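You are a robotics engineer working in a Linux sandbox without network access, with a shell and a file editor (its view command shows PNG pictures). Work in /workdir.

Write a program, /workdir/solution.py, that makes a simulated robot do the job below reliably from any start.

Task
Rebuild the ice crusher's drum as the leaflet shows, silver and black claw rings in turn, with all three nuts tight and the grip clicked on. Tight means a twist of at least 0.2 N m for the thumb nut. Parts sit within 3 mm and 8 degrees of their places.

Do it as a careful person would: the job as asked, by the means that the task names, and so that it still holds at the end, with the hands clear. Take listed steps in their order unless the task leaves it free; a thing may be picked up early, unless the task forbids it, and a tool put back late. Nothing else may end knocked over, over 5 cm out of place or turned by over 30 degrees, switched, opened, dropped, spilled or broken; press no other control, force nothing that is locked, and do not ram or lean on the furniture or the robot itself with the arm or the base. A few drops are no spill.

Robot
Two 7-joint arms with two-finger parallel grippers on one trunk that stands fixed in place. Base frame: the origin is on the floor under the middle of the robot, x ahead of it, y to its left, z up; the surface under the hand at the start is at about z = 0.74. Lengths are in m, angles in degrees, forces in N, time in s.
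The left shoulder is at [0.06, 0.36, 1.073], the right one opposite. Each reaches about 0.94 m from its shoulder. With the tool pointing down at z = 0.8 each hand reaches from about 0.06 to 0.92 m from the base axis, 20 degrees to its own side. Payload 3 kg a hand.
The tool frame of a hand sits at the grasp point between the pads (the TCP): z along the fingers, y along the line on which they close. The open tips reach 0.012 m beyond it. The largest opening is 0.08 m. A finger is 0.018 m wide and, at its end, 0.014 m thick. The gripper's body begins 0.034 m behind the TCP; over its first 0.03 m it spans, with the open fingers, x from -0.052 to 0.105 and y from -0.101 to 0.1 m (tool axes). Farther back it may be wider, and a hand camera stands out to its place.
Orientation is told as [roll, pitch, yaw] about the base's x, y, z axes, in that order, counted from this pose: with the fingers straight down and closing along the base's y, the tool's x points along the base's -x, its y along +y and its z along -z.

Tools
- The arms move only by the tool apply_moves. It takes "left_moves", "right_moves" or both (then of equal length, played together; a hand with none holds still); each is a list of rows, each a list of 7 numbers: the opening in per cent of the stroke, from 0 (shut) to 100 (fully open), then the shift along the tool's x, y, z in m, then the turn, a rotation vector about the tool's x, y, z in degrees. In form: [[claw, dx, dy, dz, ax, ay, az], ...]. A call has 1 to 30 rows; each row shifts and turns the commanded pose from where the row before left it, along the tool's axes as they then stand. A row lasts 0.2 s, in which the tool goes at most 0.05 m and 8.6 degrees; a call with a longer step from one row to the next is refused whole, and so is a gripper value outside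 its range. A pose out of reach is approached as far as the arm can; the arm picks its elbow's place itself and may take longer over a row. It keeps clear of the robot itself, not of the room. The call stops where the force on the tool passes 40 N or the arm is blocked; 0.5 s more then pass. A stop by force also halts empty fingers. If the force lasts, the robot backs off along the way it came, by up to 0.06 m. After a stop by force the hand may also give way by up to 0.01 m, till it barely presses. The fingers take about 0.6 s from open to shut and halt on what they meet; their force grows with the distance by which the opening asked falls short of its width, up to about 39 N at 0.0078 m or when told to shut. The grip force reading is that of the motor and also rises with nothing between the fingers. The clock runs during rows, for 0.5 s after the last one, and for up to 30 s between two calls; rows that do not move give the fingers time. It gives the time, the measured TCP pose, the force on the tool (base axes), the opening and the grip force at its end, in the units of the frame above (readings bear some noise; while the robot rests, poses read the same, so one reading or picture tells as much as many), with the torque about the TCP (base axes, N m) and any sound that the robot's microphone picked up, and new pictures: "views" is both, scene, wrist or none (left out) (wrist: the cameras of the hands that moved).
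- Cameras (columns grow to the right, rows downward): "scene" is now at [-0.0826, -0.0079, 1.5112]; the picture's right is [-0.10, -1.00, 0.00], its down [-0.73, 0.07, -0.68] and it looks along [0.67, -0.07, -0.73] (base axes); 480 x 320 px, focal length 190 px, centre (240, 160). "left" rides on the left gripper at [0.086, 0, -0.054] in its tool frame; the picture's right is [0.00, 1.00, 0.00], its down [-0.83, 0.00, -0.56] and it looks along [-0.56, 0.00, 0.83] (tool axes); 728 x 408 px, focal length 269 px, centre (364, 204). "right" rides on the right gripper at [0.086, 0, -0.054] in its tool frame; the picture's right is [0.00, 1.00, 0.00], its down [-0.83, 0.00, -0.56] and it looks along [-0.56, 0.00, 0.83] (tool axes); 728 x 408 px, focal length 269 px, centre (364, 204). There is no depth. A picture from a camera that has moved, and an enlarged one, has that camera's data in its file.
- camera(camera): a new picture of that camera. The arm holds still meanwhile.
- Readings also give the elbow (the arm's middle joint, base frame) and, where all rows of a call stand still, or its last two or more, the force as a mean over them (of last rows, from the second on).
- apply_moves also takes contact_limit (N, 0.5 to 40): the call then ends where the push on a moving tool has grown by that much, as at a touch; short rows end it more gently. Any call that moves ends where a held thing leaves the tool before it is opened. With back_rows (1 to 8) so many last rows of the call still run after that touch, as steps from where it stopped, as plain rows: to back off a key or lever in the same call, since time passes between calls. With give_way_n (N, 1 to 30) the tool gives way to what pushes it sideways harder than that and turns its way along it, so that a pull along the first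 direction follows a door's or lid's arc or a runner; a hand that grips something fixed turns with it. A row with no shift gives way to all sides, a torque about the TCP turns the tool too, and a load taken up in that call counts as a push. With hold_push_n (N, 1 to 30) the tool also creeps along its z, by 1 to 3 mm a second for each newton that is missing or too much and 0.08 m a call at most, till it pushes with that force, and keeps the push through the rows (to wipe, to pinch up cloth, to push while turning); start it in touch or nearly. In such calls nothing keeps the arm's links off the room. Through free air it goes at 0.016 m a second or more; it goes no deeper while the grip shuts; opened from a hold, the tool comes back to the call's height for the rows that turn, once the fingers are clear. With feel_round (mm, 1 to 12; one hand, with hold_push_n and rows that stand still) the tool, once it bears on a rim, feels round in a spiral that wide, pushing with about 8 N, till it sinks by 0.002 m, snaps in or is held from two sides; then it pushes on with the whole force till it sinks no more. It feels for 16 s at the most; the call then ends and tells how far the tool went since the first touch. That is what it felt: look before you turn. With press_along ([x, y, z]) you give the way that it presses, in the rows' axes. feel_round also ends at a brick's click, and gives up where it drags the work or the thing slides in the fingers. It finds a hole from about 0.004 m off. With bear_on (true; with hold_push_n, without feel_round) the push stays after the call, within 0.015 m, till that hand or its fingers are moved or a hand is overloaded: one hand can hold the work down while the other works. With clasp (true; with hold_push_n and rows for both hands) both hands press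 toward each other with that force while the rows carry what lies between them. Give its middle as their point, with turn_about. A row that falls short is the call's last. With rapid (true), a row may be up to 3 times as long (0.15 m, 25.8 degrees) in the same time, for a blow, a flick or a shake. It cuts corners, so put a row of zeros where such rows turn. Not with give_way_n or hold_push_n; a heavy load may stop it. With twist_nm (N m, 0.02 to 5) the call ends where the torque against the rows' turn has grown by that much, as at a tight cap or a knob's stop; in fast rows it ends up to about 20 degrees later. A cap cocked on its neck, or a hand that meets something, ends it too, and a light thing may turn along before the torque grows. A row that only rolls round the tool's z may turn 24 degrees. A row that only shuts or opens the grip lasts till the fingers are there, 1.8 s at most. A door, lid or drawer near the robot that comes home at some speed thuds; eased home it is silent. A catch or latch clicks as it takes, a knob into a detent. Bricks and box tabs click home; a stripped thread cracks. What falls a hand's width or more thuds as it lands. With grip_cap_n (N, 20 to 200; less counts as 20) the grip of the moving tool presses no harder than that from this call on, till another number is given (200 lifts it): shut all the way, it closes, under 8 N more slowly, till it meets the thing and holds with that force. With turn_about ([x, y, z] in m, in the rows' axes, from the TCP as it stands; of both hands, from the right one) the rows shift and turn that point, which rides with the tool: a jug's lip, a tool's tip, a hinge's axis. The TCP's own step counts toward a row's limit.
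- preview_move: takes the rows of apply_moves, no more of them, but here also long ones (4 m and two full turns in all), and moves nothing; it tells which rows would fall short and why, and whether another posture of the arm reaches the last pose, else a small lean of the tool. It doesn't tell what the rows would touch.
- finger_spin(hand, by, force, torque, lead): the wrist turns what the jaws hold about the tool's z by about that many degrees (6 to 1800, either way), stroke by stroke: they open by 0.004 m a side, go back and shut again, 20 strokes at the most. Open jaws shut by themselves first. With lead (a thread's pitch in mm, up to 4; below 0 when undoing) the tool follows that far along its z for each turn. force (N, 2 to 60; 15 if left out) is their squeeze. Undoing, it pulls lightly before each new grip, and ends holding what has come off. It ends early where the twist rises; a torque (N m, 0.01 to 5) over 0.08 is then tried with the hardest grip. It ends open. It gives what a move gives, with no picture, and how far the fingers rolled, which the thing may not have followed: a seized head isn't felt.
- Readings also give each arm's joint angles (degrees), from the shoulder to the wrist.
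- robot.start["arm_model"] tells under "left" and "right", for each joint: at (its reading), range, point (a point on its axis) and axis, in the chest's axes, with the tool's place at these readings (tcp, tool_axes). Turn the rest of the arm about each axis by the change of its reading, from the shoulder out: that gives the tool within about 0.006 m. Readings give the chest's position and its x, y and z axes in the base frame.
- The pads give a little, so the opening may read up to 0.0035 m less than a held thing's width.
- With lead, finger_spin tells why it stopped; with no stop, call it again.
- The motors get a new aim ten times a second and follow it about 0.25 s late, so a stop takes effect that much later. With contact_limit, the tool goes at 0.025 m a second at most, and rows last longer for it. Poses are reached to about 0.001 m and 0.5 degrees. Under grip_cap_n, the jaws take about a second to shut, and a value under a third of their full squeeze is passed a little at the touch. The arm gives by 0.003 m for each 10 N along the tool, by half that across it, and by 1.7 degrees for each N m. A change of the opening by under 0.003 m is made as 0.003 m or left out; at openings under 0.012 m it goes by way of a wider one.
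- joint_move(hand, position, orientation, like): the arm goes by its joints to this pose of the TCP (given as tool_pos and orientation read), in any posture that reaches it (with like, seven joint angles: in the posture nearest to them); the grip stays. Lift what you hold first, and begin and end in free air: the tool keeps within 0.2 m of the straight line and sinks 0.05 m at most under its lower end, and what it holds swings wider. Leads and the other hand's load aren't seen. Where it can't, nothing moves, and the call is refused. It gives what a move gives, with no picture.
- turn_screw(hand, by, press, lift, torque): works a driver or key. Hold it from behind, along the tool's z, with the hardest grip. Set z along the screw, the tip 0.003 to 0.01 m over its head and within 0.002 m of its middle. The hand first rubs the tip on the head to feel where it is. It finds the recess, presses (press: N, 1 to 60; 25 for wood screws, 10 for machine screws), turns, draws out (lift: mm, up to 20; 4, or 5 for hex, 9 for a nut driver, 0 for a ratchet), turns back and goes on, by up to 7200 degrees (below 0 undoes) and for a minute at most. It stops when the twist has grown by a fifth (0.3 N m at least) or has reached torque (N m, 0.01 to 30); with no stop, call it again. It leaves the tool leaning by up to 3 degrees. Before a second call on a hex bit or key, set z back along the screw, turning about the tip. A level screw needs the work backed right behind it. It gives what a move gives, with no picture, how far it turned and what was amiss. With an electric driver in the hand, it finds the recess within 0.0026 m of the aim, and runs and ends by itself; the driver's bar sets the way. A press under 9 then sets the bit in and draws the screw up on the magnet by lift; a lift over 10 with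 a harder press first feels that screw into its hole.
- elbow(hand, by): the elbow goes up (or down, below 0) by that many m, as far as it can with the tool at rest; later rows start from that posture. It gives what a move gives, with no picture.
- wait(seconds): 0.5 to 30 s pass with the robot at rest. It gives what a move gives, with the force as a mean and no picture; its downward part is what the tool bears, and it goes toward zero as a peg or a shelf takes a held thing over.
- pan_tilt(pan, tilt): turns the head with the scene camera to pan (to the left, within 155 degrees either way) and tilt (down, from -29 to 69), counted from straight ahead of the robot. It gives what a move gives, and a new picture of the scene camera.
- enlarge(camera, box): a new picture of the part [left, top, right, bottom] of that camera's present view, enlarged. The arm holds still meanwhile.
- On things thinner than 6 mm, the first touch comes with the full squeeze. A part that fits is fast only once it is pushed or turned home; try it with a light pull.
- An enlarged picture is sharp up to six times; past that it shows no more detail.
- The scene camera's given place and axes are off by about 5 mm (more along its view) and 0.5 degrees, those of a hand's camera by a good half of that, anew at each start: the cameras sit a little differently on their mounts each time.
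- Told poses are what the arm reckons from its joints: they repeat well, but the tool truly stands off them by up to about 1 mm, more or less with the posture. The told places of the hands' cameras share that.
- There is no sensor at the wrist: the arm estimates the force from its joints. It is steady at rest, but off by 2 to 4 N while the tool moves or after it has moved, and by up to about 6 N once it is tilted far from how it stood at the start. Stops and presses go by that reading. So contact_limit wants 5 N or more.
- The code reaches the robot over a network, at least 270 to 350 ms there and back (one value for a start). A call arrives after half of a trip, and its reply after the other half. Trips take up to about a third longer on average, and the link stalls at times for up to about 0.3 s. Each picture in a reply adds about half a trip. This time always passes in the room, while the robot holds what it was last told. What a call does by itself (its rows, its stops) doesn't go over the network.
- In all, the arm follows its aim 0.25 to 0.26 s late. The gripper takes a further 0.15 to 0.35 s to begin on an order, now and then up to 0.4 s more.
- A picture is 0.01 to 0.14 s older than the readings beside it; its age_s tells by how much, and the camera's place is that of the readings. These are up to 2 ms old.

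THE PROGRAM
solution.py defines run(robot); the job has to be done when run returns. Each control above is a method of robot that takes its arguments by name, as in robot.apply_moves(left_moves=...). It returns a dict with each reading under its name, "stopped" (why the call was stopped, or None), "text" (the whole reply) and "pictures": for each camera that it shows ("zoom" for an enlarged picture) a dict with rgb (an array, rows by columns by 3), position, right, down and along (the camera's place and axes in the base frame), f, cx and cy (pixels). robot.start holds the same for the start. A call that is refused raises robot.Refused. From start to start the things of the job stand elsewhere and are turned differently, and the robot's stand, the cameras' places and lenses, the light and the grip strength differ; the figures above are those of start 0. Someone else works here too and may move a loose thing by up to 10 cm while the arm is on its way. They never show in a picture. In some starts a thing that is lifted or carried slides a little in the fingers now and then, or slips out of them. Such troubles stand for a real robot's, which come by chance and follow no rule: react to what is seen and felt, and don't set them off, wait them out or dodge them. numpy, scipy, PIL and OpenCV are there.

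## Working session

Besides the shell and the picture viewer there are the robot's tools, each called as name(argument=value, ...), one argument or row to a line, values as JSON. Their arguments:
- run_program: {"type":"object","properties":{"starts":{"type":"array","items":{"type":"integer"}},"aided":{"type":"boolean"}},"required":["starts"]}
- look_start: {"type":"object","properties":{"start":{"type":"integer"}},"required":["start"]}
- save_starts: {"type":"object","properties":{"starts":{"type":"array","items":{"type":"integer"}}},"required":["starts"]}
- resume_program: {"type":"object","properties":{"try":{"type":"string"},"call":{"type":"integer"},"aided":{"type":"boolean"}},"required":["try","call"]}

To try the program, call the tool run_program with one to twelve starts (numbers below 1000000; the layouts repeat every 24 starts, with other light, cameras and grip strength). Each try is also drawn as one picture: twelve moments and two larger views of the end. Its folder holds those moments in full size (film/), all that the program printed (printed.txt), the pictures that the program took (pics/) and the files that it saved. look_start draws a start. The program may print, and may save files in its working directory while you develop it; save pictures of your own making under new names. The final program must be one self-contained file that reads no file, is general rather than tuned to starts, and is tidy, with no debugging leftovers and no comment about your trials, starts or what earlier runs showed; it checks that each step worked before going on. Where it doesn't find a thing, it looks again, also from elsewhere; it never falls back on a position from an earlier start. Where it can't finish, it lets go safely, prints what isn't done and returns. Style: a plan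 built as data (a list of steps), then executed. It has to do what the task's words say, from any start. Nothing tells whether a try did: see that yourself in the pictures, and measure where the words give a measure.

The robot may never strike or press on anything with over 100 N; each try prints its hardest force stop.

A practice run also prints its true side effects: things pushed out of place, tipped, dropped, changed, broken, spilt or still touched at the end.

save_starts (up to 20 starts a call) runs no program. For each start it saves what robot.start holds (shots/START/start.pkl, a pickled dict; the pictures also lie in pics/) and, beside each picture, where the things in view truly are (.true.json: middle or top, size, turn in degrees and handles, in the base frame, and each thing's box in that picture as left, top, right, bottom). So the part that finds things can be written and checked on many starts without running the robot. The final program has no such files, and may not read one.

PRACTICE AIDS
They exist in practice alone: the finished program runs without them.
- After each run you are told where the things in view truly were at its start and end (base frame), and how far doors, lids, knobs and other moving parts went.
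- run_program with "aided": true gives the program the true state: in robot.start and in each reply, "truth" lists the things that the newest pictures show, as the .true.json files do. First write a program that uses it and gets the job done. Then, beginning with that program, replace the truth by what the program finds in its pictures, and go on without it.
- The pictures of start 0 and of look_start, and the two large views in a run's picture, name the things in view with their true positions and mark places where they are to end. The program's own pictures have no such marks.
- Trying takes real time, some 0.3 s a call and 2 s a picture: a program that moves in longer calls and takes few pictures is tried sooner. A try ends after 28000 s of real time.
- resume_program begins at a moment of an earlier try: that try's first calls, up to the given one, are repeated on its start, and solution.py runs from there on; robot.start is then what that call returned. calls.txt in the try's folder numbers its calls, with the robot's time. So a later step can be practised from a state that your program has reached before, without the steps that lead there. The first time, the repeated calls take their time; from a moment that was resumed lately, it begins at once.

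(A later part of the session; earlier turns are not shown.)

```bash
cd /workdir && wc -l src/*.py && cat src/a_geom.py src/b_vision.py
```

```text
   219 src/a_geom.py
   173 src/b_vision.py
    69 src/c_parts.py
    51 src/c_parts_dev.py
   278 src/d_hand.py
   351 src/e_find.py
    99 src/f_grasp.py
   842 src/g_job.py
    13 src/h_run.py
  2095 total
import heapq
import re
from collections import Counter
from contextlib import suppress
from copy import copy
from functools import cached_property, lru_cache
from itertools import islice, product
from typing import NamedTuple

import cv2
import numpy as np
from scipy.optimize import least_squares
from scipy.sparse.csgraph import connected_components
from scipy.spatial import cKDTree
from scipy.spatial.transform import Rotation

MM = 0.001
SHARP = np.cos(np.radians(22))
UP = np.array([0.0, 0.0, 1.0])


# ---------------------------------------------------------------- poses

def unit(v):
    v = np.asarray(v, float)
    return v / np.maximum(np.linalg.norm(v, axis=-1, keepdims=True), 1e-12)


def pose(rot=None, at=(0, 0, 0)):
    T = np.eye(4)
    if rot is not None:
        T[:3, :3] = rot
    T[:3, 3] = at
    return T


def shift(x=0.0, y=0.0, z=0.0):
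    return pose(at=(x, y, z))


def turn(axis, degrees):
    return pose(Rotation.from_euler(axis, degrees, degrees=True).as_matrix())


def about(at, T):
    return shift(*at) @ T @ shift(*np.negative(at))


def inv(T):
    return pose(T[:3, :3].T, -T[:3, :3].T @ T[:3, 3])


def put(T, points):
    return np.asarray(points, float) @ T[:3, :3].T + T[:3, 3]


def rotvec(R):
    return Rotation.from_matrix(R[:3, :3]).as_rotvec()


def nudged(T, step):
    """T shifted by step[:3] and turned by step[3:] about its own origin, in the outer axes."""
    return pose(Rotation.from_rotvec(step[3:6]).as_matrix() @ T[:3, :3], T[:3, 3] + step[:3])


def gap(T, S):
    """The step that takes S to T."""
    return np.r_[T[:3, 3] - S[:3, 3], rotvec(T[:3, :3] @ S[:3, :3].T)]


def apart(T, S):
    """Distance in m and angle in degrees between two poses."""
    step = gap(T, S)
    return np.linalg.norm(step[:3]), np.degrees(np.linalg.norm(step[3:]))


def angle(a, b):
    return np.degrees(np.arccos(np.clip(unit(a) @ unit(b), -1, 1)))


def heading(v):
    return np.degrees(np.arctan2(v[1], v[0]))


def wrap(degrees, period=360.0):
    return (degrees + period / 2) % period - period / 2


def scattered(points, count):
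    """Indices of so many points, spread as far apart as can be."""
    chosen, distance = [], np.linalg.norm(points - points.mean(0), axis=1)
    for _ in range(count):
        chosen.append(distance.argmax())
        distance = np.minimum(distance, np.linalg.norm(points - points[chosen[-1]], axis=1))
    return np.array(chosen)


def spread(shift_mm, tilt, spin=None, rise_mm=None):
    """Standard deviations of a pose, from mm and degrees."""
    rise_mm = shift_mm if rise_mm is None else rise_mm
    spin = tilt if spin is None else spin
    return np.r_[np.array([shift_mm, shift_mm, rise_mm]) * MM, np.radians([tilt, tilt, spin])]


# ---------------------------------------------------------------- shapes (drawn in mm)

def ngon(radius, sides=40, phase=0.0, at=(0, 0)):
    a = np.radians(phase + np.arange(sides) * 360.0 / sides)
    return np.c_[np.cos(a), np.sin(a)] * radius + at


def rounded(corners):
    """Outline through corners (x, y, radius), counter-clockwise."""
    corners, points = np.array(corners, float), []
    for before, here, after in zip(np.roll(corners, 1, 0), corners, np.roll(corners, -1, 0)):
        a, b, radius = unit(before[:2] - here[:2]), unit(after[:2] - here[:2]), here[2]
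        if radius == 0:
            points.append(here[:2])
            continue
        half = np.arccos(a @ b) / 2
        centre = here[:2] + unit(a + b) * radius / np.sin(half)
        first, last = (heading(here[:2] + d * radius / np.tan(half) - centre) for d in (a, b))
        arc = np.radians(first + np.linspace(0, 1, 8) * wrap(last - first))
        points += list(centre + radius * np.c_[np.cos(arc), np.sin(arc)])
    return np.array(points)


def box(x0, x1, y0, y1, radius=0):
    return rounded([(x1, y0, radius), (x1, y1, radius), (x0, y1, radius), (x0, y0, radius)])


def prism(outline, z0, z1):
    return [(z0, np.array(outline, float)), (z1, np.array(outline, float))]


def lathe(profile, sides=40, phase=0.0, at=(0, 0)):
    return [(z, ngon(radius, sides, phase, at)) for z, radius in profile]


class Shape:
    """A rigid part: lofted solids less lofted holes. It knows its edges and what it fills."""

    def __init__(self, solids, holes=(), cell=0.4, spacing=0.8, blank=()):
        self.cell = cell * MM
        corners = np.vstack([np.c_[o, np.full(len(o), z)] for s in [*solids, *blank] for z, o in s]) * MM
        self.low, self.high = corners.min(0), corners.max(0)
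        self.middle = (self.low + self.high) / 2
        self.radius = np.linalg.norm(corners - self.middle, axis=1).max()
        self.origin = self.low - 2 * self.cell
        self.grid = np.zeros(np.ceil((self.high - self.origin) / self.cell).astype(int)[::-1] + 3, np.uint8)
        for lofts, value in ((solids, 1), (blank, 1), (holes, 0)):
            for loft in lofts:
                self._paint(loft, value)
        rows = np.vstack([self._edges(s, 1, spacing) for s in solids] + [self._edges(h, -1, spacing) for h in holes])
        points, normals = rows[:, :3] * MM, rows[:, 6:12].reshape(-1, 2, 3)
        outside = ~self.fills(points + unit(normals.sum(1)) * 1.8 * self.cell)
        rows = rows[outside]
        self.points, self.tangents = rows[:, :3] * MM, rows[:, 3:6]
        self.sides = rows[:, 6:12].reshape(-1, 2, 3)
        self.sharp = (self.sides[:, 0] * self.sides[:, 1]).sum(1) < SHARP
        self.core = self.grid
        for axis in range(3):
            self.core = self.core & np.roll(self.core, 1, axis) & np.roll(self.core, -1, axis)
        stride = max(1, round(2.0 / cell))
        self.bulk = np.argwhere(self.core[::stride, ::stride, ::stride])[:, ::-1] * stride * self.cell + self.origin

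    def _paint(self, loft, value):
        for k in range(len(self.grid)):
            z = (self.origin[2] + k * self.cell) / MM
            for (z0, a), (z1, b) in zip(loft, loft[1:]):
                if z0 <= z <= z1 and z1 > z0:
                    outline = ((a + (b - a) * (z - z0) / (z1 - z0)) * MM - self.origin[:2]) / self.cell
                    cv2.fillPoly(self.grid[k], [np.round(outline * 16).astype(np.int32)], value, shift=4)

    @staticmethod
    def _edges(loft, sign, spacing):
        """Rows of point, tangent and the normals of the two faces that meet there."""
        levels = np.array([np.c_[o, np.full(len(o), z)] for z, o in loft])
        ahead = np.roll(levels, -1, 1)
        faces = sign * unit(np.cross(ahead[:-1] - levels[:-1], levels[1:] - levels[:-1]))
        cap = np.broadcast_to(UP, levels[:1].shape)
        bands = np.concatenate([-cap, faces, cap])
        starts, ends, left, right = (np.vstack([a.reshape(-1, 3), b.reshape(-1, 3)]) for a, b in (
            (levels, levels[:-1]), (ahead, levels[1:]), (bands[:-1], faces), (bands[1:], np.roll(faces, 1, 1))))
        counts = np.maximum(1, np.round(np.linalg.norm(ends - starts, axis=1) / spacing)).astype(int)
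        edge = np.repeat(np.arange(len(counts)), counts)
        along = np.concatenate([(np.arange(n) + 0.5) / n for n in counts])[:, None]
        run = (ends - starts)[edge]
        rows = np.c_[starts[edge] + along * run, unit(run), left[edge], right[edge]]
        return rows if sign > 0 else rows[(left * right).sum(1)[edge] < SHARP]

    def corners(self, margin):
        return np.stack(np.meshgrid(*zip(self.low - margin, self.high + margin)), -1).reshape(-1, 3)

    def fills(self, points, grid=None):
        grid = self.grid if grid is None else grid
        index = np.rint((points - self.origin) / self.cell).astype(np.int32)
        index = np.clip(index, 0, np.array(grid.shape[::-1]) - 1)
        return grid[index[..., 2], index[..., 1], index[..., 0]] > 0

    def hides(self, points, eye):
        """Which of the points this shape hides from the eye; all in its own frame."""
        rays = unit(eye - points)
        safe = np.where(np.abs(rays) < 1e-9, 1e-9, rays)
        a, b = (self.low - points) / safe, (self.high - points) / safe
        near, far = np.maximum(np.minimum(a, b).max(1), self.cell), np.maximum(a, b).min(1)
        hidden, hit = np.zeros(len(points), bool), far > near
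        if hit.any():
            steps = int(min(110, (far - near)[hit].max() / self.cell / 1.5 + 2))
            depth = near[hit, None] + (far - near)[hit, None] * np.linspace(0, 1, steps)
            hidden[hit] = self.fills(points[hit, None] + rays[hit, None] * depth[..., None], self.core).any(1)
        return hidden

    def outline(self, eye):
        """Indices of the edge points that show from the eye."""
        facing = (self.sides * unit(eye - self.points)[:, None]).sum(2)
        front = facing > 0
        shown = np.flatnonzero((front[:, 0] != front[:, 1]) | (self.sharp & front.all(1)))
        return shown[~self.hides(self.points[shown] + unit(self.sides[shown].sum(1)) * self.cell / 2, eye)]


# ---------------------------------------------------------------- pictures and edge fitting

def sample(image, pixels):
    count = pixels.size // 2
    rows = np.resize(pixels.astype(np.float32), (count // 512 + 1, 512, 2))
    values = cv2.remap(image, rows, None, cv2.INTER_LINEAR, borderMode=cv2.BORDER_REPLICATE)
    return values.reshape(rows.size // 2, -1)[:count].reshape(*pixels.shape[:-1], values.size * 2 // rows.size)


def edge_field(image, blur):
    """Cosine and sine of twice the edges' normal direction, of length 1 on a clear edge and 0 on none."""
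    dx, dy = (cv2.Sobel(image, cv2.CV_32F, *order, scale=1 / 8) for order in ((1, 0), (0, 1)))
    power = cv2.GaussianBlur((dx * dx + dy * dy).sum(2), (0, 0), 1.0)
    field = np.dstack([(dx * dx - dy * dy).sum(2), 2 * (dx * dy).sum(2)]) / (power + 12)[..., None]
    return cv2.GaussianBlur(field, (0, 0), blur)


class View:
    """A picture with its camera's pose, and the known things (shape, pose) that may block it."""

    def __init__(self, picture, mount=np.eye(4), blocks=()):
        axes = np.stack([picture["right"], picture["down"], picture["along"]], 1)
        self.told = pose(Rotation.from_matrix(axes).as_matrix(), picture["position"])
        self.camera = self.told @ mount
        self.f, self.centre = picture["f"], np.array([picture["cx"], picture["cy"]]) - 0.5
        self.rgb = np.ascontiguousarray(picture["rgb"])
        self.size = np.array(self.rgb.shape[1::-1])
        self.blocks = list(blocks)

    @property
    def eye(self):
        return self.camera[:3, 3]

    @cached_property
    def colours(self):
        """log2 of red to green, blue to green, and green, counted from the colour of the blue mat."""
        rgb = self.rgb.astype(np.float32) + 2
        red, green, blue = rgb.transpose(2, 0, 1)
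        bluish = rgb[(blue > 1.15 * red) & (blue > green) & (green > 1.05 * red) & (green > 50)]
        tones = np.log2(rgb / np.median(bluish if len(bluish) > 2000 else rgb.reshape(-1, 3), axis=0))
        return (tones[..., [0, 2, 1]] - tones[..., 1:2] * [1, 1, 0]).astype(np.float32)

    def project(self, points):
        local = put(inv(self.camera), points)
        return local[..., :2] / np.maximum(local[..., 2:], 1e-3) * self.f + self.centre

    def within(self, pixels, margin=3):
        return ((pixels >= margin) & (pixels < self.size - margin)).all(-1)

    def covered(self, points, width):
        """A picture that is 1 in a square of this width round each of the points, and else 0."""
        pixels, marks = self.project(points), np.zeros(self.size[::-1], np.float32)
        marks[tuple(np.rint(pixels[self.within(pixels, 1)]).astype(int).T[::-1])] = 1
        return cv2.dilate(marks, np.ones((width, width), np.uint8))

    def blocked(self, points, blocks=()):
        hidden = np.zeros(len(points), bool)
        for shape, T in [*self.blocks, *blocks]:
            back = inv(T)
            hidden |= shape.hides(put(back, points), put(back, self.eye))
        return hidden

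    @lru_cache(maxsize=12)
    def smooth(self, blur):
        return cv2.GaussianBlur(np.sqrt(self.rgb.astype(np.float32) + 8) * 16, (0, 0), blur)

    @lru_cache(maxsize=12)
    def grain(self, blur):
        return edge_field(self.smooth(0.7), blur)


class Edges:
    """The edge points of a posed shape in one view, each with the picture's edges found across it."""

    def __init__(self, shape, T, view, reach, blocks=(), most=500):
        index = shape.outline(put(inv(T), view.eye))
        self.whole = max(len(index), 1)
        index = index[view.within(view.project(put(T, shape.points[index])))]
        stride = max(1.0, len(index) / most)
        index = index[np.arange(0, len(index) - 0.5, stride).astype(int)]
        index = index[~view.blocked(put(T, shape.points[index]), blocks)]
        points, tangents = put(T, shape.points[index]), shape.tangents[index] @ T[:3, :3].T
        pixels = view.project(points)
        run = (view.project(points + tangents * 0.1 * MM) - pixels) / (0.1 * MM)
        self.scale = view.f / np.linalg.norm(put(T, shape.middle) - view.eye)
        keep = np.linalg.norm(run, axis=1) > 0.25 * self.scale
        self.view, self.index, self.points = view, index[keep], shape.points[index[keep]]
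        self.seen = len(self.index) * stride / self.whole
        self.pixels, along = pixels[keep], unit(run[keep])
        self.normals = along[:, ::-1] * [1, -1]
        self.found = self._search(along, max(reach * self.scale, 2.0)) if keep.any() else np.zeros((0, 1))

    def _search(self, along, reach):
        step = max(0.5, reach / 20)
        across = np.arange(-np.ceil(reach / step) - 3, np.ceil(reach / step) + 3.5) * step
        lengthwise = np.array([-1.0, -0.5, 0.0, 0.5, 1.0]) * np.clip(0.5 * MM * self.scale, 1.0, 4.0)
        spots = (self.pixels[:, None, None] + self.normals[:, None, None] * across[None, :, None, None]
                 + along[:, None, None] * lengthwise[None, None, :, None])
        strips = sample(self.view.smooth(0.7 if step < 0.9 else 1.3), spots)
        lines = strips.mean(2)
        slope = np.linalg.norm(lines[:, 2:] - lines[:, :-2], axis=2) / (2 * step)
        askew = np.linalg.norm(strips[:, 1:-1, 3:].mean(2) - strips[:, 1:-1, :2].mean(2), axis=2) / (1.5 * lengthwise[-1])
        a, b, c = slope[:, :-2], slope[:, 1:-1], slope[:, 2:]
        width = 2 * int(3 / step) + 1
        nearby = cv2.dilate(b, np.ones((1, width), np.uint8))
        peak = (b >= a) & (b > c) & (b > 1.6) & (b > 0.5 * nearby) & (b > 1.5 * askew[:, 1:-1])
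        where = across[2:-2] + step * 0.5 * (a - c) / np.minimum(a - 2 * b + c, -1e-6)
        order = np.argsort(-np.where(peak, b, 0), axis=1)[:, :4]
        take = lambda values: np.take_along_axis(values, order, 1)
        self.strength = take(b)
        return np.where(take(peak), take(where), 1e4)

    def misses(self, T):
        """Distance (px) to the nearest edge found, its weight, and its derivative by the pose."""
        view, points = self.view, put(T, self.points)
        local = put(inv(view.camera), points)
        depth = np.maximum(local[:, 2:], 1e-3)
        moved = ((local[:, :2] / depth * view.f + view.centre - self.pixels) * self.normals).sum(1)
        misses = self.found - moved[:, None]
        rows, best = np.arange(len(points)), np.abs(misses).argmin(1)
        slope = np.c_[self.normals, -(self.normals * local[:, :2] / depth).sum(1)] * view.f / depth
        slope = slope @ view.camera[:3, :3].T
        weight = np.clip(self.strength[rows, best] / 6.0, 0.2, 1.0) if len(rows) else np.zeros(0)
        return misses[rows, best], weight, np.c_[slope, np.cross(points - T[:3, 3], slope)]


def aligned(shape, T, views, ranges, blocks=(), step=1.0):
    """T shifted, by up to the ranges (mm) along the outer axes, to where the views show its edges best."""
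    axes = [np.linspace(-r, r, 2 * int(np.ceil(r / step)) + 1) for r in ranges]
    shifts = np.stack(np.meshgrid(*axes), -1).reshape(-1, 3) * MM
    merit = -0.02 * ((shifts / (np.array(ranges) * MM + 1e-9)) ** 2).sum(1)
    for view in views:
        edges = Edges(shape, T, view, 0, blocks, 90)
        if len(edges.pixels):
            middle = put(T, shape.middle)
            moves = view.project(middle + shifts) - view.project(middle)
            field = sample(view.grain(max(0.5, round(step * MM * edges.scale) / 2)), edges.pixels[:, None] + moves)
            nx, ny = edges.normals.T[..., None]
            merit += (field[..., 0] * (nx * nx - ny * ny) + field[..., 1] * 2 * nx * ny).mean(0) / len(views)
    return shift(*shifts[merit.argmax()]) @ T


class Fit:
    """A shape's pose fitted to views.

    score is the share of its shown edges that the pictures bear out, with the weakest direction counting half.
    """

    def __init__(self, shape, start, views, doubt, reaches=(3.0, 1.5, 0.7, 0.4), blocks=(), prior=None, most=500):
        self.shape, self.pose, self.views = shape, start.copy(), views
        prior = start if prior is None else prior
        pull = np.diag(1 / np.asarray(doubt) ** 2) if np.ndim(doubt) == 1 else np.linalg.inv(doubt)
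        self.information = pull
        for reach in reaches:
            self.edges = [Edges(shape, self.pose, view, reach * MM, blocks, most) for view in views]
            for shrink in (1.0, 0.8, 0.6, 0.5, 0.4):
                matrix, push = pull.copy(), pull @ gap(prior, self.pose)
                for edges in self.edges:
                    miss, weight, slope = edges.misses(self.pose)
                    band = max(reach * MM * edges.scale * shrink, 1.2)
                    weight = weight * np.clip(1 - (miss / band) ** 2, 0, 1) ** 2 / (band * 0.6) ** 2
                    weight *= min(1.0, 150 / max(len(miss), 1))
                    matrix += slope.T @ (slope * weight[:, None])
                    push += slope.T @ (weight * miss)
                self.pose = nudged(self.pose, np.linalg.solve(matrix, push))
                self.information = matrix
        hits = np.concatenate([np.abs(e.misses(self.pose)[0]) < max(1.0, 0.22 * MM * e.scale) for e in self.edges])
        across = (np.vstack([e.normals for e in self.edges]) @ ngon(1, 16)[:8].T) ** 4
        shares = across[hits].sum(0) / np.maximum(across.sum(0), 6)
        self.score = (shares.mean() + shares.min()) / 2
        self.seen = max(e.seen for e in self.edges)
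```

```bash
cd /workdir && cat src/c_parts.py src/d_hand.py
```

```text
# ---------------------------------------------------------------- the parts

def ring_shape(phase):
    claw = np.array([(6.25, 11.45), (7.95, 19.6), (3.1, 29.0), (-8.25, 33.2), (-5.2, 24.6), (-5.85, 10.8)])
    star = np.vstack([claw @ turn("z", phase + a)[:2, :2].T for a in range(0, 360, 60)])
    return Shape([prism(star, 0, 5), lathe([(5, 13.05), (13.4, 13.05), (14, 12.45)])],
                 [lathe([(0, 9.4), (0.8, 8.5), (14, 8.5)], 6, 30)])


def rod_holes(x, top):
    return [lathe([(0, 5.4), (0.8, 4.6), (top, 4.6)], at=(x, y)) for y in (-30, 30)]


def comb_shape():
    tooth = rounded([(-8, 15.8, 0), (-30.7, 4, 1), (-30.7, -3.9, 1), (-8, -9.7, 0)])
    return Shape([prism(box(-8, 8, -38, 38, 6.1), 0, 14), prism(tooth, 6.9, 11.6)], rod_holes(0, 14))


def plate_shape():
    half = [(56, 39, 6.2), (38, 39, 4.2), (38, 20, 4.2), (-20, 20, 10)]
    outline = rounded(half + [(x, -y, r) for x, y, r in half[::-1]])
    return Shape([prism(outline, 0, 10)], rod_holes(47, 10) + [lathe([(0, 10.3), (10, 10.3)])])


def bush_shape():
    return Shape([lathe([(-9, 9), (-8, 10), (0, 10)]), lathe([(0, 14), (13, 14)])],
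                 [lathe([(-9, 7.3), (-8.1, 6.4), (13, 6.4)])])


def nut_shape():
    return Shape([lathe([(0, 12.6), (1.1, 13.7), (10.9, 13.7), (12, 12.6)])], [lathe([(0, 4.35), (12, 4.35)])])


def crank_shape():
    arm = rounded([(-9, 7.2, 0), (-89.6, 8.9, 8.1), (-89.6, -8.9, 8.1), (-9, -7.2, 0)])
    return Shape([prism(arm, 0, 9), lathe([(0, 12), (18, 12)]), lathe([(9, 4), (27.3, 4), (29.7, 2.5)], at=(-80, 0))],
                 [lathe([(0, 6.37), (18, 6.37)], 4, 45)])


def grip_shape():
    return Shape([lathe([(0, 9), (4, 11), (34, 11), (40, 8)])], [lathe([(0, 5.3), (1, 4.3), (22, 4.3)])])


def base_shape():
    rods = [lathe([(0, 4), (103.8, 4), (105.5, 3)], at=(47, y)) for y in (-30, 30)]
    shaft = [lathe([(0, 8.1), (82, 8.1), (84, 6.65)], 6, 30), lathe([(84, 6), (106.8, 6), (107.8, 5)]),
             lathe([(107.8, 5.87), (125.4, 5.87)], 4, 45), lathe([(125.4, 4), (135.8, 4), (137.5, 3)])]
    return Shape([prism(box(-54.8, 69.7, -49.6, 49.6, 1.5), -14, 0), *rods, *shaft], cell=0.6)


def pads_shape(opening):
    """Both finger ends, drawn with z along the closing line."""
    side = rounded([(8.8, -12, 4.6), (8.8, 5.45, 0), (-8.8, 5.45, 0), (-8.8, -12, 4.6)])
    slab = lambda outline, a, b: [prism(outline, *np.sort(sign * (opening / MM / 2 + np.array([a, b])))) for sign in (1, -1)]
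    return Shape(slab(side, 0, 9.5) + slab(side, 9.5, 14.3), blank=slab(box(-10, 10, 5.2, 8), 8.5, 16))


def finger_shape(pad):
    """The finger on the tool's +y side, from its pad's face; with pad False, only what lies behind the pad."""
    stem = [(-36, box(-11, 11, 14, 26.5)), (-21, box(-11, 11, 14, 26.5)), (-5, box(-9.5, 9.5, 7.5, 15))]
    end = [(-6, box(-9.4, 9.4, -0.5, 15)), (9, box(-9.4, 9.4, -0.5, 15)), (12.6, box(-7, 7, -0.5, 15))]
    return Shape([stem, end] if pad else [stem], cell=0.5, spacing=50)


FINGER, FINGER_STEM = finger_shape(True), finger_shape(False)
PADS_IN_TOOL = pose([[1, 0, 0], [0, 0, 1], [0, -1, 0]])
BASE = base_shape()


# ---------------------------------------------------------------- a hand

DOWN = pose(np.diag([-1.0, 1.0, -1.0]))
CAMERA_IN_TOOL = pose(Rotation.from_matrix([[0, -0.8268, -0.5625], [1, 0, 0], [0, -0.5625, 0.8268]]).as_matrix(),
                      (0.086, 0, -0.054))
STROKE = 0.08
WRIST, REACH = 0.21, 0.808      # how far the wrist is behind the TCP, and how far it gets from the shoulder
FELL_SHORT = "it fell short"
EASY_JOINTS, EASY_SPANS = np.array([(0, 15, 0, 100, 0, 90, -45), (120, 90, 40, 65, 150, 70, 150)])


class Trouble(Exception):
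    """A step did not go as it should."""


def upright(at, spin=0.0, lean=(0, 0, 0)):
    """A tool pose: pointing down, spun about the vertical, then leaned by a rotation vector (degrees)."""
    return pose(Rotation.from_rotvec(lean, degrees=True).as_matrix(), at) @ turn("z", spin) @ DOWN


def spin_and_lean(T):
    axis = np.cross(-UP, T[:3, 2])
    lean = unit(axis) * angle(-UP, T[:3, 2])
    level = Rotation.from_rotvec(-lean, degrees=True).as_matrix() @ T[:3, :3]
    return heading(-level[:, 0]), lean


BODY = np.array([(-22, 22, -101, 101, -64, -34), (-32, 32, -104, 104, -130, -64), (-53, -22, -16, 16, -90, -44),
                 (22, 69, -22, 22, -110, -50), (69, 105, -22, 22, -110, -36), (-50, 50, -50, 50, -230, -110)]) * MM
FINGER_BOXES = np.array([(-9, 9, 0, 14.5, -6, 9), (-6, 6, 0, 14.5, 9, 12), (-10, 10, 7, 21, -14, -5),
                         (-11, 11, 10, 27, -36, -14)]) * MM
FINGER_END = np.array(list(product((-9, 9), (0, 14.5), (3, 11)))) * MM


def hand_boxes(opening):
    """The hand as boxes in its tool frame, each a lower and an upper corner."""
    finger = FINGER_BOXES + np.array([0, 0, 1, 1, 0, 0]) * opening / 2
    boxes = np.vstack([BODY, finger, finger[:, [0, 1, 3, 2, 4, 5]] * (1, 1, -1, -1, 1, 1)])
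    return boxes[:, ::2], boxes[:, 1::2]


def clearance(tool, opening, points, sweep=0.0, far=0.02):
    """How far the points keep from a hand that has come so far along its axis; below 0 inside it."""
    low, high = hand_boxes(opening)
    low, local, room = low - (0, 0, sweep), put(inv(tool), points), far
    for group in (slice(0, len(BODY)), slice(len(BODY), None)):
        near = local[((local > low[group].min(0) - far) & (local < high[group].max(0) + far)).all(1), None]
        beyond = np.maximum(low[group] - near, near - high[group])
        room = (np.linalg.norm(np.maximum(beyond, 0), axis=2) + np.minimum(beyond.max(2), 0)).min(initial=room)
    return room


def hand_points(opening):
    """Points on the faces of the gripper, in its tool frame."""
    faces = []
    for low, high in zip(*hand_boxes(opening)):
        spacing = 4 * MM if low[2] > -0.04 else 8 * MM
        axes = [np.linspace(a, b, int((b - a) / spacing) + 2) for a, b in zip(low, high)]
        grid = np.stack(np.meshgrid(*axes), -1).reshape(-1, 3)
        faces.append(grid[((grid == low) | (grid == high)).any(1) & (grid[:, 2] > -0.13)])
    return np.vstack(faces)


class Hand:
    """One arm with its gripper and camera."""

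    def __init__(self, robot, side):
        self.robot, self.side = robot, side
        self.sign = 1 if side == "left" else -1
        self.chest, self.model = np.array(robot.start["chest position"]), robot.start["arm_model"][side]
        self.shoulder = self.chest + self.model["point"][0]
        self.rest, self.mount, self.clicked = upright((0.40, 0.42 * self.sign, 1.03)), np.eye(4), False
        self.load = None        # the part last taken, with its pose in the tool's frame
        self.heights = []       # at which this hand's camera has seen the base
        self.offering = False   # whether it points sideways, toward the other hand
        self.read(robot.start)
        self.aim, self.opening = self.pose.copy(), STROKE
        picture = robot.start["pictures"][side]
        self.lens = {name: picture[name] for name in ("f", "cx", "cy")}
        self.frame = np.array(picture["rgb"].shape[1::-1])

    def call(self, control, **arguments):
        try:
            return getattr(self.robot, control)(**arguments)
        except self.robot.Refused as refusal:
            raise Trouble(f"{control} was refused: {refusal}") from None

    def read(self, reply):
        value = lambda name: reply[f"{self.side}_{name}"]
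        self.reply = reply
        self.pose = pose(Rotation.from_euler("xyz", value("orientation"), degrees=True).as_matrix(),
                         value("tool_pos")) @ DOWN
        self.width, self.force = value("grip_width"), np.array(value("ft_force"))
        self.joints = np.array(value("joint angles"))
        self.clicked |= bool(re.search(r"heard:.*(snap|click)", reply["text"]))
        return reply

    @property
    def holding(self):
        return self.opening == 0 and self.width > 4 * MM

    @property
    def carried(self):
        """Where the held part is."""
        return self.pose @ self.load.pose

    @property
    def parked(self):
        return apart(self.aim, self.rest)[0] < 0.02

    def unwound(self, T, bias=0.0):
        """T's spin, counted so that the wrist reaches it without passing its stop."""
        middle = heading(T[:3, 3] - self.shoulder) - 45 * self.sign + bias
        return middle + wrap(spin_and_lean(T)[0] - middle)

    def strain(self, T):
        """How near the wrist's stop this pose is: 0 in mid range, 1 at the stop."""
        return abs(self.unwound(T) - heading(T[:3, 3] - self.shoulder) + 45 * self.sign) / 164

    def stretch(self, T):
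        """How near the end of the arm's reach this pose is: 0 well within it, 1 at the end."""
        return max(0.0, np.linalg.norm(put(T, (0, 0, -WRIST)) - self.shoulder) - REACH + 0.038) / 0.038

    def effort(self, T):
        return self.strain(T) ** 2 + self.stretch(T) ** 2

    def tool_at(self, joints):
        turns = Rotation.from_rotvec(self.model["axis"] * (joints - self.model["at"])[:, None], degrees=True).as_matrix()
        T = shift(*self.chest)
        for point, R in zip(self.model["point"], turns):
            T = T @ pose(R, point - R @ point)
        return T @ pose(np.transpose(self.model["tool_axes"]), self.model["tcp"])

    def posture(self, T):
        """The cost and the joint angles of the easiest way to hold this pose: elbow up, far from the stops."""
        def misfit(joints):
            return np.r_[gap(self.tool_at(joints), T) * np.repeat((200, 40), 3), ((joints - EASY_JOINTS) / EASY_SPANS) ** 2]

        fits = [least_squares(misfit, EASY_JOINTS + (0, 0, 0, 0, 0, 0, roll), bounds=np.transpose(self.model["range"]),
                              x_scale=30, ftol=1e-3, max_nfev=40) for roll in (-90, 90)]
        best = min(fits, key=lambda fit: fit.cost)
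        return best.cost, best.x

    def path(self, goals, step, turn_step):
        """Poses from the present aim through the goals, with lean and spin changing evenly."""
        poses, spin = [self.aim], self.unwound(self.aim, self.sign * (self.joints[6] + 45) / 2)
        for goal in goals:
            distance, degrees = apart(poses[-1], goal)
            first = np.r_[poses[-1][:3, 3], spin, spin_and_lean(poses[-1])[1]]
            spin = self.unwound(goal) if degrees > 30 else spin + wrap(spin_and_lean(goal)[0] - spin)
            change = np.r_[goal[:3, 3], spin, spin_and_lean(goal)[1]] - first
            swing = abs(change[3]) + np.linalg.norm(change[4:])
            for t in np.linspace(0, 1, int(np.ceil(max(distance / step, swing / turn_step) - 1e-6)) + 1)[1:]:
                now = first + t * change
                poses.append(upright(now[:3], now[3], now[4:]))
        return poses

    def rows(self, goals, step, turn_step):
        poses = self.path(goals, step, turn_step)
        changes = [inv(a) @ b for a, b in zip(poses, poses[1:])] or [np.eye(4)]
        return np.array([[100 * self.opening / STROKE, *T[:3, 3], *np.degrees(rotvec(T))] for T in changes]).tolist()

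    def still(self, count):
        return [[100 * self.opening / STROKE] + [0.0] * 6] * count

    def reaches(self, *goals):
        """Whether the arm can follow this path from where it stands."""
        try:
            reply = self.robot.preview_move(**{self.side + "_moves": self.rows(goals, 0.3, 45)[:30]})
        except self.robot.Refused:
            return False
        return "every row is in reach" in reply["text"]

    def send(self, rows, **options):
        for first in range(0, len(rows), 30):
            reply = self.read(self.call("apply_moves", **{self.side + "_moves": rows[first:first + 30]}, **options))
            if reply["stopped"]:
                break
        return reply["stopped"]

    def move(self, *goals, opening=None, step=0.04, settle=0, **options):
        """Go through the goals; returns why the move was stopped, or None."""
        if opening is not None:
            self.opening = float(np.clip(opening, 0, STROKE))
        for leg in [goals] if options else [goals, goals[-1:]]:
            stopped = self.send(self.rows(leg, step, 8.0) + self.still(settle), **options)
            distance, degrees = apart(self.pose, goals[-1])
            if not stopped and distance < 2.5 * MM and degrees < 2:
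                self.aim = nudged(goals[-1], 0.25 * gap(self.pose, goals[-1]))
                return None
            self.aim = self.pose.copy()
            if stopped:
                return stopped
        return FELL_SHORT

    def sweep(self, *goals, opening=None):
        """A long move through free air, in stages with the elbow lifted after each; returns as move does."""
        poses = self.path(goals, 0.039, 7.8)
        turns = [angle(a[:3, 2], b[:3, 2]) + apart(a, b)[1] / 4 for a, b in zip(poses, poses[1:])]
        stages = np.cumsum([0, *turns]) // 34
        for stage in np.unique(stages):
            stopped = self.move(*np.array(poses)[stages == stage], opening=opening, settle=1)
            if stopped and stopped != FELL_SHORT:
                break
            self.lift_elbow()
        return stopped

    def swing(self, goal, joints):
        """Go by the joints to this pose, in the posture nearest to these angles; returns as move does."""
        orientation = Rotation.from_matrix((goal @ DOWN)[:3, :3]).as_euler("xyz", degrees=True)
        reply = self.read(self.call("joint_move", hand=self.side, position=goal[:3, 3].tolist(),
                                    orientation=orientation.tolist(), like=joints.tolist()))
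        self.aim = self.pose.copy()
        return reply["stopped"]

    def push(self, newtons, *goals, **options):
        """Press straight down with this force, for a moment or while going slowly through the goals."""
        self.send(self.rows(goals, 1 * MM, 1.0) if goals else self.still(8), hold_push_n=newtons,
                  press_along=(-UP @ self.pose[:3, :3]).tolist(), **options)
        self.aim = self.pose.copy()

    def spin(self, degrees, pitch, torque):
        """Turn the nut between the fingers along its thread; tells whether the twist ended that."""
        reply = self.read(self.call("finger_spin", hand=self.side, by=degrees, force=40, torque=torque,
                                    lead=float(np.copysign(pitch / MM, degrees))))
        self.aim = self.pose.copy()
        self.opening = 0.0 if reply[self.side + "_finger_force"] > 10 else min(self.width, STROKE)
        return bool(re.search("twist|too hard", reply["stopped"] or ""))

    def lift_elbow(self):
        """Turning the wrist swings the elbow aside, where it could meet a wall or bring the shoulder to its stop."""
        outward = self.sign * (self.reply[self.side + "_elbow"][1] - self.shoulder[1])
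        if outward > 0.07 or abs(self.joints[2]) > 25 and angle(self.pose[:3, 2], -UP) < 50:
            self.read(self.call("elbow", hand=self.side, by=0.25))

    def jaws(self, opening):
        self.opening = float(np.clip(opening, 0, STROKE))
        self.send(self.still(1))
        return self.width

    def fingers(self, finger=FINGER, tool=None):
        tool = self.pose if tool is None else tool
        return [(finger, tool @ turn("z", a) @ shift(y=self.width / 2)) for a in (0, 180)]

    def look(self, points=None, blocks=(), zoom=6.0):
        """A picture from the hand's camera, enlarged as far as it still holds the points."""
        if points is None:
            picture = self.call("camera", camera=self.side)["pictures"][self.side]
        else:
            local = put(inv(self.pose @ CAMERA_IN_TOOL @ self.mount), points)
            pixels = local[:, :2] / np.maximum(local[:, 2:], 0.02) * self.lens["f"] + (self.lens["cx"], self.lens["cy"])
            low, high = np.clip(pixels.min(0), 0, self.frame), np.clip(pixels.max(0), 0, self.frame)
            half = self.frame / 2 * np.clip(((high - low) / self.frame).max(), 1 / zoom, 1)
            centre = np.clip((low + high) / 2, half, self.frame - half)
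            corners = [int(round(v)) for v in (*(centre - half), *(centre + half))]
            picture = self.call("enlarge", camera=self.side, box=corners)["pictures"]["zoom"]
        view = View(picture, self.mount)
        view.tool = view.told @ inv(CAMERA_IN_TOOL)
        view.blocks = [*blocks, *self.fingers(tool=view.tool)]
        return view

    def look_at(self, shape, T, margin, blocks=()):
        return self.look(put(T, shape.corners(margin)), blocks)

    def calibrate(self):
        """Find how the camera truly sits on the hand from a picture of the finger ends; tells whether that worked."""
        pads = pads_shape(self.jaws(0.036))
        self.mount = np.eye(4)
        view = self.look_at(pads, self.pose @ PADS_IN_TOOL, 10 * MM)
        view.camera, view.blocks = CAMERA_IN_TOOL, self.fingers(FINGER_STEM, np.eye(4))
        starts = [aligned(pads, shift(*CAMERA_IN_TOOL[:3, 2] * depth) @ PADS_IN_TOOL, [view], (12, 10, 0), step=0.5)
                  for depth in np.arange(-15, 16, 2.5) * MM]
        fit = max((Fit(pads, start, [view], spread(4, 0.3), (1.5, 0.7, 0.4), prior=PADS_IN_TOOL, most=300)
                   for start in starts), key=lambda f: f.score)
        self.mount = inv(CAMERA_IN_TOOL) @ PADS_IN_TOOL @ inv(fit.pose) @ CAMERA_IN_TOOL
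        return fit.score > 0.55
```

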